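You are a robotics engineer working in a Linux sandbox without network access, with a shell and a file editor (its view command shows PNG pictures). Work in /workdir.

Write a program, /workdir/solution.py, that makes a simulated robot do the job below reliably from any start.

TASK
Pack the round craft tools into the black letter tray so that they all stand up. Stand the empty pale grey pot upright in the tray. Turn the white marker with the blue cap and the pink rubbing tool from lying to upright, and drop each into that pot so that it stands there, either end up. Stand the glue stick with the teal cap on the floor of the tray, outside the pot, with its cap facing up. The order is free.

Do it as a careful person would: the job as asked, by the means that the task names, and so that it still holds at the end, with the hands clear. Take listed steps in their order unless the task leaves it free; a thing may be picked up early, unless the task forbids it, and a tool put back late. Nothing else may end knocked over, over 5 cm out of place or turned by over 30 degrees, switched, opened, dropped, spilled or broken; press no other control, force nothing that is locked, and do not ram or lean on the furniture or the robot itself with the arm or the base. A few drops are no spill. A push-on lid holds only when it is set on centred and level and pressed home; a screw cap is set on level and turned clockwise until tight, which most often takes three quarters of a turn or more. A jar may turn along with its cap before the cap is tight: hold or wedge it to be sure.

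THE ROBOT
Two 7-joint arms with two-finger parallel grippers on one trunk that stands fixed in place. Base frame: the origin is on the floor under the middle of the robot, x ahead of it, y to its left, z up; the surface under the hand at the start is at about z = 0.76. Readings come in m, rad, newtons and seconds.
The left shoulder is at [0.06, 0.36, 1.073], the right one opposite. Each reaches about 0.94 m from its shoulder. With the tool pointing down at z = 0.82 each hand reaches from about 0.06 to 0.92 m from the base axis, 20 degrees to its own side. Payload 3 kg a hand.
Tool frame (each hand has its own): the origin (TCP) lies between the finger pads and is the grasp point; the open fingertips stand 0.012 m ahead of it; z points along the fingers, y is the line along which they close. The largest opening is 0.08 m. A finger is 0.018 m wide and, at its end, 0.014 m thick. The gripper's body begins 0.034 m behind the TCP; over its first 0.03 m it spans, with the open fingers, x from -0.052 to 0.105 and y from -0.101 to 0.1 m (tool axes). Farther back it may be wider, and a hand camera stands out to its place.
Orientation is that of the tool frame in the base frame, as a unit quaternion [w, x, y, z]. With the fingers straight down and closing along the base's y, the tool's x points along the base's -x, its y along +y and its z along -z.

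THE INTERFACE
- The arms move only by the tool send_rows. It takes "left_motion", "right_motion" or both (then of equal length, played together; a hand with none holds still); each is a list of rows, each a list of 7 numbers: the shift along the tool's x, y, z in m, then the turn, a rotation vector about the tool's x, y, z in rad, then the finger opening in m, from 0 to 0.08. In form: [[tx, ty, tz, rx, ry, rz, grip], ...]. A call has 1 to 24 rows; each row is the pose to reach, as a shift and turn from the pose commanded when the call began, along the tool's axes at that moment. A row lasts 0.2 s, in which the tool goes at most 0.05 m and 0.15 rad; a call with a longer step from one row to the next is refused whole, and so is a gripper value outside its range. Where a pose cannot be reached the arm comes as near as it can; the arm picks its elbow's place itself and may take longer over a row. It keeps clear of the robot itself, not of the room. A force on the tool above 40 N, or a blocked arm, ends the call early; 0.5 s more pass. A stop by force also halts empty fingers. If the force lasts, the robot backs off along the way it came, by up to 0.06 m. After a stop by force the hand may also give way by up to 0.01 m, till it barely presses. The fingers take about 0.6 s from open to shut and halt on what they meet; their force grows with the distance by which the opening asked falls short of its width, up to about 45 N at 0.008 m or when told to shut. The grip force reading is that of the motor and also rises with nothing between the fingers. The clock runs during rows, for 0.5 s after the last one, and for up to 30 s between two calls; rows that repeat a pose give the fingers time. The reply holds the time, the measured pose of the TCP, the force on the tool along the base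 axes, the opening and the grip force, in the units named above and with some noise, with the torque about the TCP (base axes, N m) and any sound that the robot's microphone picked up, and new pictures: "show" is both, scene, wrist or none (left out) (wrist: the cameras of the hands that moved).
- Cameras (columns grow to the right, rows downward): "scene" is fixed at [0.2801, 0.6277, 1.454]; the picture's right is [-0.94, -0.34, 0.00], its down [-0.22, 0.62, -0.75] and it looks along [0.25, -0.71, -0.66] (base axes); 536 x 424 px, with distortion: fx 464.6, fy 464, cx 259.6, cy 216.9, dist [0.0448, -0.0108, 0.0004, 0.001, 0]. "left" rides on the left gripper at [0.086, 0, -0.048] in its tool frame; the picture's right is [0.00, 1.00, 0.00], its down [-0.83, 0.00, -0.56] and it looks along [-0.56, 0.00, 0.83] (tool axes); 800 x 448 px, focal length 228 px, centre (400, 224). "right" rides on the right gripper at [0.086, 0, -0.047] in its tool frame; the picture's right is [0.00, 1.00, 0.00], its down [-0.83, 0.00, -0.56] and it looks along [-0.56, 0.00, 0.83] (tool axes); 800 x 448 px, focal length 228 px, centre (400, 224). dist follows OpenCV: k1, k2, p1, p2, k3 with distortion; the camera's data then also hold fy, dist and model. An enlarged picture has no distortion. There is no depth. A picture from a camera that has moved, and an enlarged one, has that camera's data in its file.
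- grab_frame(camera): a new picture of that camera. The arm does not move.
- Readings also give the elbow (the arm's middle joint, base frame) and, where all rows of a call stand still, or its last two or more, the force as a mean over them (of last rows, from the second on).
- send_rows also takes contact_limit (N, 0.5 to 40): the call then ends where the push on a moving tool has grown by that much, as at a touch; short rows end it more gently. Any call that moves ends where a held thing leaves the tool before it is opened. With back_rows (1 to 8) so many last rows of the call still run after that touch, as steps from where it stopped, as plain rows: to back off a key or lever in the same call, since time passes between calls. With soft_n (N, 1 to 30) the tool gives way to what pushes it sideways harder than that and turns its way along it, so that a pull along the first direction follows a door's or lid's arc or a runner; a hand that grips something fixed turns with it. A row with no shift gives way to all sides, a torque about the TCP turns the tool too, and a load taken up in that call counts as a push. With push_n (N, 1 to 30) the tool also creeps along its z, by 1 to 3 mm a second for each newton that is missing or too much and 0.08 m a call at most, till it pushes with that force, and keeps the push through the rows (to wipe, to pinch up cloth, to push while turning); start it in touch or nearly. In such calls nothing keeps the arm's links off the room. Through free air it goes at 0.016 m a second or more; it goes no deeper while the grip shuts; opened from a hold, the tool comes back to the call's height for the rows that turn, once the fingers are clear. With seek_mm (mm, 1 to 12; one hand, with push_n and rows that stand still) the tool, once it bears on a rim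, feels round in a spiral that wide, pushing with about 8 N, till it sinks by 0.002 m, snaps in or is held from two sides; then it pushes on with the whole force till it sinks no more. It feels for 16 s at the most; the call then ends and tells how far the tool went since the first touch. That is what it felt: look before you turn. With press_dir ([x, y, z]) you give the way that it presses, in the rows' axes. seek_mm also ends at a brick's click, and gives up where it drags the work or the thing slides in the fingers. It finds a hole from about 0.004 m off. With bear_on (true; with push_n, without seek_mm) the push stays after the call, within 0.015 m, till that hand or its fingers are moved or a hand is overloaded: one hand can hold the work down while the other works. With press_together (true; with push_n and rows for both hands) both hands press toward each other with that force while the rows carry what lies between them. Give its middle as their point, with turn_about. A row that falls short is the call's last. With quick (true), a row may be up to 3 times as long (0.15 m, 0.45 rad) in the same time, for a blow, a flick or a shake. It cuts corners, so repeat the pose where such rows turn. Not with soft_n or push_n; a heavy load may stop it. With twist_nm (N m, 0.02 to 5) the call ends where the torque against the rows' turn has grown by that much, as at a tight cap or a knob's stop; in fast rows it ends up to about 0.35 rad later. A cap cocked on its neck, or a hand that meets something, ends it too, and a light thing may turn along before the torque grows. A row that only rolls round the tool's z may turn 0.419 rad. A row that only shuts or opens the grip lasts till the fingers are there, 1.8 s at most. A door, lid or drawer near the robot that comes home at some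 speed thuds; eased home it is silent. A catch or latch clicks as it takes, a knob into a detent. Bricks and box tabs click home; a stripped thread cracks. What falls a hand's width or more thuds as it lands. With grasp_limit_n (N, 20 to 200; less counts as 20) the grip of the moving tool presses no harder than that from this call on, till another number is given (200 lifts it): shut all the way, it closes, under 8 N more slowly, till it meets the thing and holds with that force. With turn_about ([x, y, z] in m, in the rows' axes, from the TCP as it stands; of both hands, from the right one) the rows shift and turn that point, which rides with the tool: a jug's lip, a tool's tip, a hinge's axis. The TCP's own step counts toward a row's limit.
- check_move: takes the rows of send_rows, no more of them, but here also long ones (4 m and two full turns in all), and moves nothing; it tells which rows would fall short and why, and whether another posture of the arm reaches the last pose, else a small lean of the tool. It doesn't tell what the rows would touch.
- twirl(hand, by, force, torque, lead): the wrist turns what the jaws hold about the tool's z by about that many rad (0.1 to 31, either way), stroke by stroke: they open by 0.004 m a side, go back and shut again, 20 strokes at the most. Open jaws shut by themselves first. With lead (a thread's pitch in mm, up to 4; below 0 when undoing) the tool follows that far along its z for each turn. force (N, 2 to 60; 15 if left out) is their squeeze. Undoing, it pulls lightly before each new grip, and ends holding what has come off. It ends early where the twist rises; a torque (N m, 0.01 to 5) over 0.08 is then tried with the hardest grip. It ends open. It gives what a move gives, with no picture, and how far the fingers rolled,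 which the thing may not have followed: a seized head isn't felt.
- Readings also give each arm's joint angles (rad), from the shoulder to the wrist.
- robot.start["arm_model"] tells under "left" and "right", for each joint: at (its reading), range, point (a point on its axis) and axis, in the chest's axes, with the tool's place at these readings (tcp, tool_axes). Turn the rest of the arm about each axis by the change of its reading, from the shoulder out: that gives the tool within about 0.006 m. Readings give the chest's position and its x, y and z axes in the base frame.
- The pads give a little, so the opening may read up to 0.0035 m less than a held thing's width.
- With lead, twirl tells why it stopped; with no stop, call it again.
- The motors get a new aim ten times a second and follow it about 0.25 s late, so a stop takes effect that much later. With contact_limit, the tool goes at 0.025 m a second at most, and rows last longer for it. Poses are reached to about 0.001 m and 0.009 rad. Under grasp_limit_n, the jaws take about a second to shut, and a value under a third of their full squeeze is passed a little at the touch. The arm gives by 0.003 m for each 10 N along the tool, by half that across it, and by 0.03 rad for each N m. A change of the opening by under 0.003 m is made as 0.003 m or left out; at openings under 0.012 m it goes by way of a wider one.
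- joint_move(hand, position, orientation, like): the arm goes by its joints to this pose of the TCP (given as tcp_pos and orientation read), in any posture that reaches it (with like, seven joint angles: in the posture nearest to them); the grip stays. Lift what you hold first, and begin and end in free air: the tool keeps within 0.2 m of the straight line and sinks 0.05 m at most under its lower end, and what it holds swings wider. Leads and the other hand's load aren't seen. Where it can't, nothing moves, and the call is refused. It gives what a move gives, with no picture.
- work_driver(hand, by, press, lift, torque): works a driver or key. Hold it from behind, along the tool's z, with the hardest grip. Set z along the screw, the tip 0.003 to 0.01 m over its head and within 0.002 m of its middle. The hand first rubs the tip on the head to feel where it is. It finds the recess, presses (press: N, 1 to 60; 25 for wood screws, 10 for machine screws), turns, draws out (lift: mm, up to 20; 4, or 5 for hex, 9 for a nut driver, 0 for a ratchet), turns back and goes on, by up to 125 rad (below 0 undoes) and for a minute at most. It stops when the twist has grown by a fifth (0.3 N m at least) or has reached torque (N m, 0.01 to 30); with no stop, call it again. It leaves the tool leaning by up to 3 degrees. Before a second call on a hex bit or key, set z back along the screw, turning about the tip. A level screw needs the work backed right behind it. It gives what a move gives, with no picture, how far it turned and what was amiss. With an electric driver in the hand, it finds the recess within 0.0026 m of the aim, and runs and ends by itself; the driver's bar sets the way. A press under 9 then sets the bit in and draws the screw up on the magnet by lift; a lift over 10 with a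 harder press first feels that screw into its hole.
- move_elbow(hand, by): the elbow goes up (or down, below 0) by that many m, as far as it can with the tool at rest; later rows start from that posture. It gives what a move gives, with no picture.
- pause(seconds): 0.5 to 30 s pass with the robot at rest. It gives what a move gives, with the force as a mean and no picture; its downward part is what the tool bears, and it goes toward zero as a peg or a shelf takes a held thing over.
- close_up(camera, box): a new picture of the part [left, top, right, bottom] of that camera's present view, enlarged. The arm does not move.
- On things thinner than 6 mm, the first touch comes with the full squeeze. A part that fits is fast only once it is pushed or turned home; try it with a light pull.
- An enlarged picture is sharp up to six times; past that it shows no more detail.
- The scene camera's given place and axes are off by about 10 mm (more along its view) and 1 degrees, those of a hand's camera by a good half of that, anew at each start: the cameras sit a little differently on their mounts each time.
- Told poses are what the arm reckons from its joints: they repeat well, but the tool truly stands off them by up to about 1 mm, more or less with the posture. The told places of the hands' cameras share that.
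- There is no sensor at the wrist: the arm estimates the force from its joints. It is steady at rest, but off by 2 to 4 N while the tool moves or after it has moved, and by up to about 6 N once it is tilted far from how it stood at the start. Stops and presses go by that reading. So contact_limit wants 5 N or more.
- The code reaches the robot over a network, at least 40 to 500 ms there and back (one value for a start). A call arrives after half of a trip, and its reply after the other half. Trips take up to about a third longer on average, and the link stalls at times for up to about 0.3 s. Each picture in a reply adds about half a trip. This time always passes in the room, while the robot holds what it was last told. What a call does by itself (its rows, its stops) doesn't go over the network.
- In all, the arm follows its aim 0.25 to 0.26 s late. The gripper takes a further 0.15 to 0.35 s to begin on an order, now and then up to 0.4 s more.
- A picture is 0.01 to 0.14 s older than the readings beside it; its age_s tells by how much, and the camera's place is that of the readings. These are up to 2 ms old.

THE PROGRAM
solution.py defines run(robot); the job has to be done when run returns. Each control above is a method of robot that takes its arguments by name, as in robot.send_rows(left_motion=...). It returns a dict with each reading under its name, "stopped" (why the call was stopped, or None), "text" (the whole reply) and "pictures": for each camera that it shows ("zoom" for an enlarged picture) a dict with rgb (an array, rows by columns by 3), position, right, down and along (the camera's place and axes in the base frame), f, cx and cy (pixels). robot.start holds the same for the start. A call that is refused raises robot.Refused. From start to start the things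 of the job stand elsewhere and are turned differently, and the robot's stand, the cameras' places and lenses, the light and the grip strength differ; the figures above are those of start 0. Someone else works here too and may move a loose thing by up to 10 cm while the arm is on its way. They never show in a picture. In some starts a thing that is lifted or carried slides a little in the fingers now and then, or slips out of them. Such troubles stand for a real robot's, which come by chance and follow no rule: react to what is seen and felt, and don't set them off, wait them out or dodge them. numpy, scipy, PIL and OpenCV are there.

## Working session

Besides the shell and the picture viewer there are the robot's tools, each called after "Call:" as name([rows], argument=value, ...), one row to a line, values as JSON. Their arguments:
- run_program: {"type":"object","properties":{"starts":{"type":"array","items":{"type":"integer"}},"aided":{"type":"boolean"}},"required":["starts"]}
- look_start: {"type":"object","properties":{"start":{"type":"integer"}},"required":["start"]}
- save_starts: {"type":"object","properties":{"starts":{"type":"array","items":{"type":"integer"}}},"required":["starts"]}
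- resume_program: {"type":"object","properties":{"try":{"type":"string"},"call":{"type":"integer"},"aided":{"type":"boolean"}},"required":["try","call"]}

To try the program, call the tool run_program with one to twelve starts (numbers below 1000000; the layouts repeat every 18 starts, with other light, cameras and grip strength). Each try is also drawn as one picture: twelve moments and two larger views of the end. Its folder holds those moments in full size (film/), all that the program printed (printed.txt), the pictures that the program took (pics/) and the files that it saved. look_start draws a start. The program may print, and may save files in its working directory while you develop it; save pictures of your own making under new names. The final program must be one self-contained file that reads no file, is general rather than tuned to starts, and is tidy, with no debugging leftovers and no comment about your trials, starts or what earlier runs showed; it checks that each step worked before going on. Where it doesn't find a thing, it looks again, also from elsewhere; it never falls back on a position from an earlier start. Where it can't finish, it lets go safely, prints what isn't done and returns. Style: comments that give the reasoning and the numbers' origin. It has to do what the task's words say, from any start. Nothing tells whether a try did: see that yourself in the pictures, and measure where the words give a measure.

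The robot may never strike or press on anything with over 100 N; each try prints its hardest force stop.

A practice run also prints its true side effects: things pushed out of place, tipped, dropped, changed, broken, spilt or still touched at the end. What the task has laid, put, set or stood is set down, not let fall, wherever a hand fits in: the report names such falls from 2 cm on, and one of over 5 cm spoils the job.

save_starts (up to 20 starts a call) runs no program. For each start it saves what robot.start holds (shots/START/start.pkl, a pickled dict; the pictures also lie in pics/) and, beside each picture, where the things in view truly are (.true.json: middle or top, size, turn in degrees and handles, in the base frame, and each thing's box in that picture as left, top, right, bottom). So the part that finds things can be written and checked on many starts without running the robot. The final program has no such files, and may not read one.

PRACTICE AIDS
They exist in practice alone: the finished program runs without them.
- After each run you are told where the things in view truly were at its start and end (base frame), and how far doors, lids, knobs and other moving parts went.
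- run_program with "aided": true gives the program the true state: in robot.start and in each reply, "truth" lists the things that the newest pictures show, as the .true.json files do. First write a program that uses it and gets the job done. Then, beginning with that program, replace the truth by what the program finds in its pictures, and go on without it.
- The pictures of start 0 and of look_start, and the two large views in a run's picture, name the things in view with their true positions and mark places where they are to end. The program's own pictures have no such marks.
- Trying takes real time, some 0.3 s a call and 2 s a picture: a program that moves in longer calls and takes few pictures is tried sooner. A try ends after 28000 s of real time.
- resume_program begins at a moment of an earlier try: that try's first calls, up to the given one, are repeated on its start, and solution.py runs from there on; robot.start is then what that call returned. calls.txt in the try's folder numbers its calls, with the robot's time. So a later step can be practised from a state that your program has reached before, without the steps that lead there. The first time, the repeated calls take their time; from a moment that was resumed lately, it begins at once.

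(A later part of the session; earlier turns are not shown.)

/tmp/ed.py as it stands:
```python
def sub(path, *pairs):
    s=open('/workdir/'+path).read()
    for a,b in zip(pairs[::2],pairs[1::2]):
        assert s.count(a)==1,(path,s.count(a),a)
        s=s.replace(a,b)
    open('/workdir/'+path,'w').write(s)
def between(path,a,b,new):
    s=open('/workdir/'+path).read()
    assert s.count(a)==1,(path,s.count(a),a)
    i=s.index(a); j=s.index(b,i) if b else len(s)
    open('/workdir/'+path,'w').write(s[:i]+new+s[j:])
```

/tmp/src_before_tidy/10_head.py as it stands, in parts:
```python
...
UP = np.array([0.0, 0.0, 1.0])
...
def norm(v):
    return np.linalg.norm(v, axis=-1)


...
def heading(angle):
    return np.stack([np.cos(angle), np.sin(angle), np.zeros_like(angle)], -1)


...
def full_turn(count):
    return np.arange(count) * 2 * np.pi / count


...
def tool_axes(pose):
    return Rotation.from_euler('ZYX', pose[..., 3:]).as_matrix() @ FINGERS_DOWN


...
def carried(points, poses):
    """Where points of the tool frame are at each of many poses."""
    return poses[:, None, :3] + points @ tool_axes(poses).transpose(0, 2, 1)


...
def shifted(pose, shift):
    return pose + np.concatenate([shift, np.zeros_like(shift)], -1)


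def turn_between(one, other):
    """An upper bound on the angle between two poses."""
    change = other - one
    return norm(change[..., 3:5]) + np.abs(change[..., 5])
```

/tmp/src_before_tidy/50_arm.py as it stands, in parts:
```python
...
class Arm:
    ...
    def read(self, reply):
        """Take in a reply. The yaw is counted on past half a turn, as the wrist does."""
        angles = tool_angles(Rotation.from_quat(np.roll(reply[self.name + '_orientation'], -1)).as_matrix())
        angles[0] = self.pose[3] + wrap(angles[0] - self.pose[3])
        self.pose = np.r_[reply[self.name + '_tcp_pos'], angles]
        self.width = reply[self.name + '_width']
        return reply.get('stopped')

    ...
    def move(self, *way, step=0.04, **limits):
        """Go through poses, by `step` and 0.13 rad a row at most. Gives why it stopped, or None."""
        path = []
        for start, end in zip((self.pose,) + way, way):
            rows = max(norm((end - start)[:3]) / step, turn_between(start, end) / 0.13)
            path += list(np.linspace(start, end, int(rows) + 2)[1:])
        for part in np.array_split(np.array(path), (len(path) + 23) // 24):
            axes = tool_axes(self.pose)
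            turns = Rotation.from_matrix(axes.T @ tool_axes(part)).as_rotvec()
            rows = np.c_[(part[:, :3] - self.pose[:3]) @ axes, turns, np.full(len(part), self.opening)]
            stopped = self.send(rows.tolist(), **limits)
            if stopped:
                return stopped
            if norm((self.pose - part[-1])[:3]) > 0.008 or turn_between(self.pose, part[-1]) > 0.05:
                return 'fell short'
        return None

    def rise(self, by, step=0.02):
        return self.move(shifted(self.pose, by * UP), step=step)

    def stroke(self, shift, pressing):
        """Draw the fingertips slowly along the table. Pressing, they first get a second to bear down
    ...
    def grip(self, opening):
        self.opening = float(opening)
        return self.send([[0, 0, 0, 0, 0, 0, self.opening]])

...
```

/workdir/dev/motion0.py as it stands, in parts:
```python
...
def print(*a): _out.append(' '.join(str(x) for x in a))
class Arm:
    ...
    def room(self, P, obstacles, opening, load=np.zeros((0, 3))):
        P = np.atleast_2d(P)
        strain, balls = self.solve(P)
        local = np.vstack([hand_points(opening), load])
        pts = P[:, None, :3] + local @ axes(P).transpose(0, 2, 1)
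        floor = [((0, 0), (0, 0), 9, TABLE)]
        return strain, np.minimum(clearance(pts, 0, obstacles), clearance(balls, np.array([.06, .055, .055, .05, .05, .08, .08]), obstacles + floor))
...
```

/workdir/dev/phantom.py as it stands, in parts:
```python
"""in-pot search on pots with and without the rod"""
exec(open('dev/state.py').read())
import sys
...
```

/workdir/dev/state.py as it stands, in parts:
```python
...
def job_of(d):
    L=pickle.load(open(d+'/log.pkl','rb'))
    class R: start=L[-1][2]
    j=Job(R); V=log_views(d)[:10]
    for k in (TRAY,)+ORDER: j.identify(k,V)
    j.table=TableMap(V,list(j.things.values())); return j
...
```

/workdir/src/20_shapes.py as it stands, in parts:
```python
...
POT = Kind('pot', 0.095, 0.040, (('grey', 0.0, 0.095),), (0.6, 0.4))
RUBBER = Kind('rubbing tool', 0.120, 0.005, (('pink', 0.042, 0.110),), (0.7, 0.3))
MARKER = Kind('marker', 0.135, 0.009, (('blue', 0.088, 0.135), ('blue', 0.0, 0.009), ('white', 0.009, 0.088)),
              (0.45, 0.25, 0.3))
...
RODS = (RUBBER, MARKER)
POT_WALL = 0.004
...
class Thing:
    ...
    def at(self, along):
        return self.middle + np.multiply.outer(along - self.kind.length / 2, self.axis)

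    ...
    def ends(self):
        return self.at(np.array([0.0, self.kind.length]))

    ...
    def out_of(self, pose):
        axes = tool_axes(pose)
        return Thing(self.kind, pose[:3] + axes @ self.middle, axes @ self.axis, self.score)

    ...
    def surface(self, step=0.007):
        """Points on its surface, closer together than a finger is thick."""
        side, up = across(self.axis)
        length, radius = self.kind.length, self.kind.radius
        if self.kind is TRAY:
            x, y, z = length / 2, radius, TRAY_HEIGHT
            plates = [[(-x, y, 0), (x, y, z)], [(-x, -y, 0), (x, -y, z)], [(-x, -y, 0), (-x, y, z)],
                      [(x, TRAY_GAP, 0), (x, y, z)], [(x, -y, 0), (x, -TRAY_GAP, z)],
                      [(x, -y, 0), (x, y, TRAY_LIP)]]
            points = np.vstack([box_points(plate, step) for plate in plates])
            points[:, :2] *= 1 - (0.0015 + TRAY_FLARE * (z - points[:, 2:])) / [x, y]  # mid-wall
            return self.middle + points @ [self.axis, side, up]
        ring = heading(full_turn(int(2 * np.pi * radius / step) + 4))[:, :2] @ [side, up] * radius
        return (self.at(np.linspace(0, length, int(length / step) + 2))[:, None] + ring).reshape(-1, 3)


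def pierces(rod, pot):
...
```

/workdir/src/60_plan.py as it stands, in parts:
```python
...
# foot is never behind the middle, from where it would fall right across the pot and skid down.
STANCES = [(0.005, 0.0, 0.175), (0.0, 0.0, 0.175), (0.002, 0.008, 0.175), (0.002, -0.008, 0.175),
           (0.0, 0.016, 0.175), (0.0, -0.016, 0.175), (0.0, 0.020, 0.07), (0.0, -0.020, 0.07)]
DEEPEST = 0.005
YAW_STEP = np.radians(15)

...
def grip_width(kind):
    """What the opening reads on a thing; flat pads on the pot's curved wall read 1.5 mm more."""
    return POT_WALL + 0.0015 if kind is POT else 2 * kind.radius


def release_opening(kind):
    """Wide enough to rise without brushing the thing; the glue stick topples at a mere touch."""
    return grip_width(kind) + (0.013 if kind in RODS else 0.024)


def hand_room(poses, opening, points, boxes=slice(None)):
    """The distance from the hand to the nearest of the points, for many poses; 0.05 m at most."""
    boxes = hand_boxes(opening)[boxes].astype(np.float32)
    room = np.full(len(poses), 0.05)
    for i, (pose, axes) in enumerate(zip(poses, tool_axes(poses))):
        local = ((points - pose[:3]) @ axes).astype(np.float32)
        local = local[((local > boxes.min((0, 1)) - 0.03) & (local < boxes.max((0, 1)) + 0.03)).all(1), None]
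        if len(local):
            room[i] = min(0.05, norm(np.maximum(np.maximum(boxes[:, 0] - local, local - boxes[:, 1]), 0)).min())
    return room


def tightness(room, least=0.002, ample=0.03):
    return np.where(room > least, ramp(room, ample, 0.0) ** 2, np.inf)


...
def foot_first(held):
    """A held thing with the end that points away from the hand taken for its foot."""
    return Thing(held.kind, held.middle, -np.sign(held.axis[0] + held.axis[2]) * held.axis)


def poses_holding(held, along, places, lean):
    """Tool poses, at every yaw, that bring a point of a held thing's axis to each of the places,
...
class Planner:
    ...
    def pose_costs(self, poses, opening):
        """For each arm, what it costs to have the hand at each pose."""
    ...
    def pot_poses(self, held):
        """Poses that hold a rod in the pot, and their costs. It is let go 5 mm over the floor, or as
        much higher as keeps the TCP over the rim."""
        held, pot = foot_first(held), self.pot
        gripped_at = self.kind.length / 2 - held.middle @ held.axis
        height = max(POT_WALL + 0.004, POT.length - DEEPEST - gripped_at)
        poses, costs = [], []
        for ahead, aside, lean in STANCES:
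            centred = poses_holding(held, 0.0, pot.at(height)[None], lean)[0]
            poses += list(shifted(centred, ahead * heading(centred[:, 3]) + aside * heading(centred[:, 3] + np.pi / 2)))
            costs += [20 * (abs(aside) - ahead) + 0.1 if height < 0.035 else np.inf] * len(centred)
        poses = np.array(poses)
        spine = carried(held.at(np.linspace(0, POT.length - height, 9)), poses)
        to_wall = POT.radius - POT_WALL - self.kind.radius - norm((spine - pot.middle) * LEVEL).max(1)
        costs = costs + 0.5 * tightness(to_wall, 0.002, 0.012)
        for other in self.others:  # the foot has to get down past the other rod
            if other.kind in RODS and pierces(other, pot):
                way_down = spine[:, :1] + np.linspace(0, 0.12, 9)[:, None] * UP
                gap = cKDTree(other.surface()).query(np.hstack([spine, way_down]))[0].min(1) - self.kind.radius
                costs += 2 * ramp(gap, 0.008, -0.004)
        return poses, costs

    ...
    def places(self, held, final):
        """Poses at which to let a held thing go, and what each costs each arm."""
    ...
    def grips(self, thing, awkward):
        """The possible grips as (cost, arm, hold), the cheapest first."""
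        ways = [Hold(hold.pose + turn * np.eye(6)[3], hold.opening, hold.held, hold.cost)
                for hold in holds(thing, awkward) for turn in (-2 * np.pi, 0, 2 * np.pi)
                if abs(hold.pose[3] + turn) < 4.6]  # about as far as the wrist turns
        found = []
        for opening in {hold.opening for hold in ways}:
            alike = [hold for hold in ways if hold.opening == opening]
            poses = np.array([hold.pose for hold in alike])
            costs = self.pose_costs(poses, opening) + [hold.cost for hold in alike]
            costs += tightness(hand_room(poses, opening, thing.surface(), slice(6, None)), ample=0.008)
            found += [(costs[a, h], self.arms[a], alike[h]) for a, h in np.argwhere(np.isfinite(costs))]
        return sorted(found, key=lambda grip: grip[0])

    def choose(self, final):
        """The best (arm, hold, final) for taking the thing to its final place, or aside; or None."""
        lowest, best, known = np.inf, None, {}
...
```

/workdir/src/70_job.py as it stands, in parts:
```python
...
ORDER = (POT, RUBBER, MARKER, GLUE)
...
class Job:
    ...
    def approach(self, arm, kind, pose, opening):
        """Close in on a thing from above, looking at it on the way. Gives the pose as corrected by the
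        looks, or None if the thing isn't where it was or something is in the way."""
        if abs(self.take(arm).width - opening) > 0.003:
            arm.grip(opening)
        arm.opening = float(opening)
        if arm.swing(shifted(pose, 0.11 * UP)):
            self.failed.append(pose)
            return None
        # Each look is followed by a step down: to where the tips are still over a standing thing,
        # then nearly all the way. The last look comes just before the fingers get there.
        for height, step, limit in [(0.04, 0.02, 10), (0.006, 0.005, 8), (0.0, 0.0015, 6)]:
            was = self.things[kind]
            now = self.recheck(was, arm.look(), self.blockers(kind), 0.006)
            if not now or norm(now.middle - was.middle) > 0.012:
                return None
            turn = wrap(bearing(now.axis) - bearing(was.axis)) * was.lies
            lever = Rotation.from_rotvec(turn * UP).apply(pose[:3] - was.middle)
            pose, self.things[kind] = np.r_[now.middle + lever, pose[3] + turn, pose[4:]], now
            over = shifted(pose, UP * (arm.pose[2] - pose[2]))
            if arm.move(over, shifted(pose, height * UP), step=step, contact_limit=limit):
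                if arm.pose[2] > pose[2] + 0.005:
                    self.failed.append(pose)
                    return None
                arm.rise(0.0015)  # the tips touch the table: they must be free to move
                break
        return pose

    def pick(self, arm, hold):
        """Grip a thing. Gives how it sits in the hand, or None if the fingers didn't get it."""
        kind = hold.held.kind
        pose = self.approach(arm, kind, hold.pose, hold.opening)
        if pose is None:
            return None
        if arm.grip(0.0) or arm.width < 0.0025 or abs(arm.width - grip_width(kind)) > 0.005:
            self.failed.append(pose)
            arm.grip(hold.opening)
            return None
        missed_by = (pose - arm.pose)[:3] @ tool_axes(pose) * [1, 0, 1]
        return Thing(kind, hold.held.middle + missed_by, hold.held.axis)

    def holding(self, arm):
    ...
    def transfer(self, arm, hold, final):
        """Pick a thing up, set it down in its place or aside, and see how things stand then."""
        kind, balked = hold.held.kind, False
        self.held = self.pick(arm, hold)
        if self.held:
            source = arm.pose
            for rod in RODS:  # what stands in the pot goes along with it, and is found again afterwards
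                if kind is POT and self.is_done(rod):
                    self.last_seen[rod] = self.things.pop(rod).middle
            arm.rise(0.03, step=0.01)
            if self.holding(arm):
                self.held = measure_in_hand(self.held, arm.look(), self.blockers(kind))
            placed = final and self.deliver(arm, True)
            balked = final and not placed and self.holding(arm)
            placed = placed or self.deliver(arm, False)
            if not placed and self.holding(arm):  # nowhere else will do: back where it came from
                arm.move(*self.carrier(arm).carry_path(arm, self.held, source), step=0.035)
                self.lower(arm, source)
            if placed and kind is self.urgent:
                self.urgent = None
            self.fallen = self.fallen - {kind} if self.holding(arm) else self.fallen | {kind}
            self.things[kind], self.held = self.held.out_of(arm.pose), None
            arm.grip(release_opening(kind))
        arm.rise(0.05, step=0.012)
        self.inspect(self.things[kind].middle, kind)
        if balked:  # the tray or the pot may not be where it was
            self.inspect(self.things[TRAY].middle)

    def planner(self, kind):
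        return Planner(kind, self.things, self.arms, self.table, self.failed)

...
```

```bash
cd /workdir && cat > /tmp/e.py <<'E'
exec(open('dev/ed.py').read())
between('src/50_arm.py','''        path = []
        for start, end in zip((self.pose,) + way, way):''','''            axes = tool_axes(self.pose)
            turns''','''        while way:
            path = []
            for start, end in zip([self.pose, *way], way):
                count = max(norm((end - start)[:3]) / step, turn_between(start, end) / 0.13)
                path += list(np.linspace(start, end, int(count) + 2)[1:])
            part, way = np.array(path[:24]), path[24:]
''')
sub('src/20_shapes.py','''        ring = heading(full_turn(int(2 * np.pi * radius / step) + 4))[:, :2] @ [side, up] * radius
''','''        ring = heading(full_turn(int(2 * np.pi * radius / step) + 4))[:, :2] @ [side, up] * radius
        if self.kind is POT:
            ring = np.vstack([ring, ring * (1 - POT_WALL / radius)])
''')
between('src/60_plan.py','def release_opening(kind):','def hand_room(','''def release_opening(kind):
    """Wide enough to rise without brushing the thing; the glue stick topples at a mere touch. With
    the short rubbing tool the fingertips are down in the pot, where there is little room."""
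    return grip_width(kind) + {RUBBER: 0.008, MARKER: 0.013}.get(kind, 0.024)


def way_in(thing):
    """Where the fingers come down, from the grip. They get into a lying pot only from the front."""
    return thing.axis * (0.028 if thing.kind is POT and thing.lies else 0.0)


''')
sub('src/60_plan.py','DEEPEST = 0.005\n','',
'[(0.005, 0.0, 0.175), (0.0, 0.0, 0.175),','[(0.002, 0.0, 0.175), (0.0, 0.0, 0.175),')
between('src/60_plan.py','        """Poses that hold a rod in the pot, and their costs.','        to_wall = POT.radius','''        """Poses that hold a rod in the pot, and their costs. It is let go 4 mm over the floor, or as much
        higher as the fingers need: in the middle the TCP fits 5 mm below the rim, to the side less."""
        held, pot = foot_first(held), self.pot
        gripped_at = self.kind.length / 2 - held.middle @ held.axis
        poses, costs = [], []
        for ahead, aside, lean in STANCES:
            height = max(POT_WALL + 0.004, POT.length - 0.005 + abs(aside) - gripped_at)
            centred = poses_holding(held, 0.0, pot.at(height)[None], lean)[0]
            yaws = centred[:, 3]
            poses += list(shifted(centred, ahead * heading(yaws) + aside * heading(yaws + np.pi / 2)))
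            costs += [20 * (abs(aside) - ahead + height) if height < 0.035 else np.inf] * len(centred)
        poses = np.array(poses)
        spine = carried(held.at(np.linspace(0, min(gripped_at, POT.length - 0.008), 9)), poses)
''')
between('src/60_plan.py','''        for opening in {hold.opening for hold in ways}:''','''            found += [(costs[a, h]''','''        for opening in {hold.opening for hold in ways}:
            alike = [hold for hold in ways if hold.opening == opening]
            poses = np.array([hold.pose for hold in alike])
            costs = self.pose_costs(poses, opening) + [hold.cost for hold in alike]
            if way_in(thing).any():
                costs += self.pose_costs(shifted(poses, way_in(thing)), opening)
            # The palm has to clear the thing itself, and the closing fingers must pinch nothing else.
            costs += tightness(hand_room(poses, opening, thing.surface(), slice(6, None)), ample=0.008)
            costs += tightness(hand_room(poses, grip_width(self.kind), self.fixed, slice(6)), ample=0.004)
''')
between('src/70_job.py','''        kind = hold.held.kind
        pose = self.approach(arm, kind, hold.pose, hold.opening)''','''            self.failed.append(pose)
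            arm.grip(hold.opening)''','''        kind = hold.held.kind
        entry = way_in(self.things[kind])
        pose = self.approach(arm, kind, shifted(hold.pose, entry), hold.opening)
        if pose is None:
            return None
        pose = shifted(pose, -entry)
        if entry.any():
            arm.stroke(-entry, pressing=False)
        # The pads give by up to 4 mm; a wall that is pinched along with the thing adds as much.
        if arm.grip(0.0) or not max(0.0025, grip_width(kind) - 0.005) < arm.width < grip_width(kind) + 0.003:
''')
sub('src/70_job.py','''            arm.grip(hold.opening)
            return None
''','''            arm.grip(hold.opening)
            arm.move(shifted(arm.pose, entry))
            return None
''','''            arm.grip(release_opening(kind))
        arm.rise(0.05, step=0.012)
''','''            arm.grip(release_opening(kind))
        clear = shifted(arm.pose, way_in(self.things[kind]))
        arm.move(clear, shifted(clear, 0.05 * UP), step=0.012)
''')
sub('src/70_job.py','''            arm.move(shifted(arm.pose, entry))
''','')
E
python /tmp/e.py; ./build.sh dev/trace.py; cat dev/drop.py | tail -n +11; cat > /tmp/t.py <<'E'
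exec(open('dev/state.py').read())
import sys
for d in sys.argv[1:]:
    j=job_of(d); out=[]
    for k in ORDER:
        p=j.planner(k); c=p.choose(True)
        if not c: out.append(None); continue
        P,C=p.places(c[1].held,True); C=C[j.arms.index(c[0])]+.05*abs(P[:,3]-c[1].pose[3]); t=c[1].held.out_of(P[C.argmin()]); j.things[k]=t
        if k in RODS: out.append((round(float(C.min()),1),((t.ends[t.ends[:,2].argmin()]-j.things[POT].at(.004))*1000).round().astype(int).tolist()))
    print(d[-3:],out)
E
export OMP_NUM_THREADS=1; (python /tmp/t.py runs/017_start13[2-4] & python /tmp/t.py runs/017_start13[5-7] runs/017_start129; wait)
```

```text
1764 solution.py
    k, g, tray = self.held.kind, self._rng, self.things[TRAY]
    for _ in range(300):
        u, v = g.uniform(-.1, .1), g.choice([-1, 1]) * g.uniform(.04, .095)
        p = tray.middle + u * tray.axis + v * across(tray.axis)[0]
        goal = arm.pose.copy()
        if k in RODS: goal[3] = bearing(tray.axis) + g.integers(-1, 2) * np.pi + g.normal() * .25
        else: goal[4] = g.choice([-.6, .6]); goal[3] = g.uniform(-1.5, 1.5)
        goal[:3] = p + (.075 if k in RODS else .125) * UP - tool_axes(goal) @ self.held.middle
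        if (k is POT or norm((p - self.things[POT].middle) * LEVEL) > .1) and np.isfinite(self.carrier(arm).pose_costs(goal[None], .04)[self.arms.index(arm)]).all(): break
    if arm.move(*self.carrier(arm).carry_path(arm, self.held, goal), step=.035): return False
    self._drops.discard(ORDER.index(k))
    arm.move(goal, step=.02); arm.grip(.04); arm.rise(.06); arm.grip(0.0); _say('DROPPED', k.name)
    return False
Job.deliver = _deliver
DROP_P = [.25, .25, .25, .25]
132 [(1.1, [0, 0, 4]), (2.2, [10, 17, 4])]
133 [(1.1, [0, 0, 4]), (3.0, [-1, -2, 4])]
134 [(1.2, [-1, -2, 4]), (2.1, [5, 19, 4])]
135 [(1.2, [0, 0, 4]), (2.1, [17, 10, 4])]
136 [(1.1, [-1, -1, 4]), (1.7, [14, 14, 4])]
137 [(1.1, [-1, -1, 4]), (2.1, [-14, 14, 4])]
129 [(1.2, [-1, -1, 4]), (2.3, [-14, 14, 4])]
```

```bash
cd /workdir && ls . src dev runs && wc -l src/*.py && cat build.sh && cat dev/drop.py
```

```text
.:
__pycache__
build.sh
dev
pics
runs
shots
solution.py
src
start0
summ.py

dev:
CAL.pkl
aided0.py
aided1.py
base.py
brief.py
cal_proto.py
crop.py
cycle.py
data.py
decoy.py
drop.py
ed.py
exp_self.py
groups.py
groups_show.py
inhand2.py
inhand3.py
inhand_test.py
leans.py
motion0.py
nudge_dbg.py
off.py
phantom.py
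plain.py
plan_test.py
pot_test.py
rel.py
rescue_test.py
sheet.py
skid.py
slips.py
state.py
trace.py
tray_test.py
traymove.py
traypos.py

runs:
002_start14
003_start0
004_start1
004_start2
004_start3
004_start4
004_start5
004_start6
005_start10
005_start11
005_start12
005_start13
005_start15
005_start7
005_start8
005_start9
006_start18
006_start20
006_start25
006_start27
007_start19
007_start21
007_start22
007_start23
007_start24
007_start26
008_start34
008_start35
008_start39
008_start40
008_start41
008_start44
009_start35
010_start42
010_start57
010_start58
010_start59
010_start62
011_start46
011_start47
011_start48
011_start75
012_start49
012_start50
012_start51
012_start52
012_start53
012_start54
012_start55
012_start56
012_start60
012_start61
012_start63
012_start76
013_start72
013_start73
013_start74
013_start79
013_start80
013_start82
013_start83
013_start84
013_start89
013_start91
013_start94
013_start96
014_start100
014_start101
014_start107
014_start109
014_start77
014_start78
014_start81
014_start85
014_start86
014_start87
014_start88
014_start93
015_start101
015_start77
015_start85
015_start86
015_start91
015_start94
016_start120
016_start121
016_start122
016_start123
016_start124
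016_start125
016_start126
016_start127
016_start128
016_start129
016_start130
016_start131
017_start111
017_start129
017_start132
017_start133
017_start134
017_start135
017_start136
017_start137
018_start133
019_start102
019_start106
019_start120
019_start124
019_start136
019_start138
019_start142
019_start160

src:
10_head.py
20_shapes.py
30_view.py
35_survey.py
40_fit.py
50_arm.py
60_plan.py
70_job.py
   98 src/10_head.py
  130 src/20_shapes.py
   85 src/30_view.py
  105 src/35_survey.py
  309 src/40_fit.py
  131 src/50_arm.py
  405 src/60_plan.py
  432 src/70_job.py
 1695 total
#!/bin/sh
# usage: ./build.sh [extra dev pieces]
cd /workdir && cat src/*.py "$@" > solution.py && python -m py_compile solution.py && wc -l solution.py


# ---- development: deliberate drops over the tray
_dl = Job.deliver
def _deliver(self, arm, final):
    if not hasattr(self, '_drops'):
        self._rng = np.random.default_rng(int(abs(self.robot.start['pictures']['scene']['position'][0]) * 1e5))
        self._drops = set(self._rng.choice(4, 2, replace=False, p=DROP_P))
    if self.held is None or not self.holding(arm) or ORDER.index(self.held.kind) not in self._drops or not final:
        return _dl(self, arm, final)
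    k, g, tray = self.held.kind, self._rng, self.things[TRAY]
    for _ in range(300):
        u, v = g.uniform(-.1, .1), g.choice([-1, 1]) * g.uniform(.04, .095)
        p = tray.middle + u * tray.axis + v * across(tray.axis)[0]
        goal = arm.pose.copy()
        if k in RODS: goal[3] = bearing(tray.axis) + g.integers(-1, 2) * np.pi + g.normal() * .25
        else: goal[4] = g.choice([-.6, .6]); goal[3] = g.uniform(-1.5, 1.5)
        goal[:3] = p + (.075 if k in RODS else .125) * UP - tool_axes(goal) @ self.held.middle
        if (k is POT or norm((p - self.things[POT].middle) * LEVEL) > .1) and np.isfinite(self.carrier(arm).pose_costs(goal[None], .04)[self.arms.index(arm)]).all(): break
    if arm.move(*self.carrier(arm).carry_path(arm, self.held, goal), step=.035): return False
    self._drops.discard(ORDER.index(k))
    arm.move(goal, step=.02); arm.grip(.04); arm.rise(.06); arm.grip(0.0); _say('DROPPED', k.name)
    return False
Job.deliver = _deliver
DROP_P = [.25, .25, .25, .25]
```

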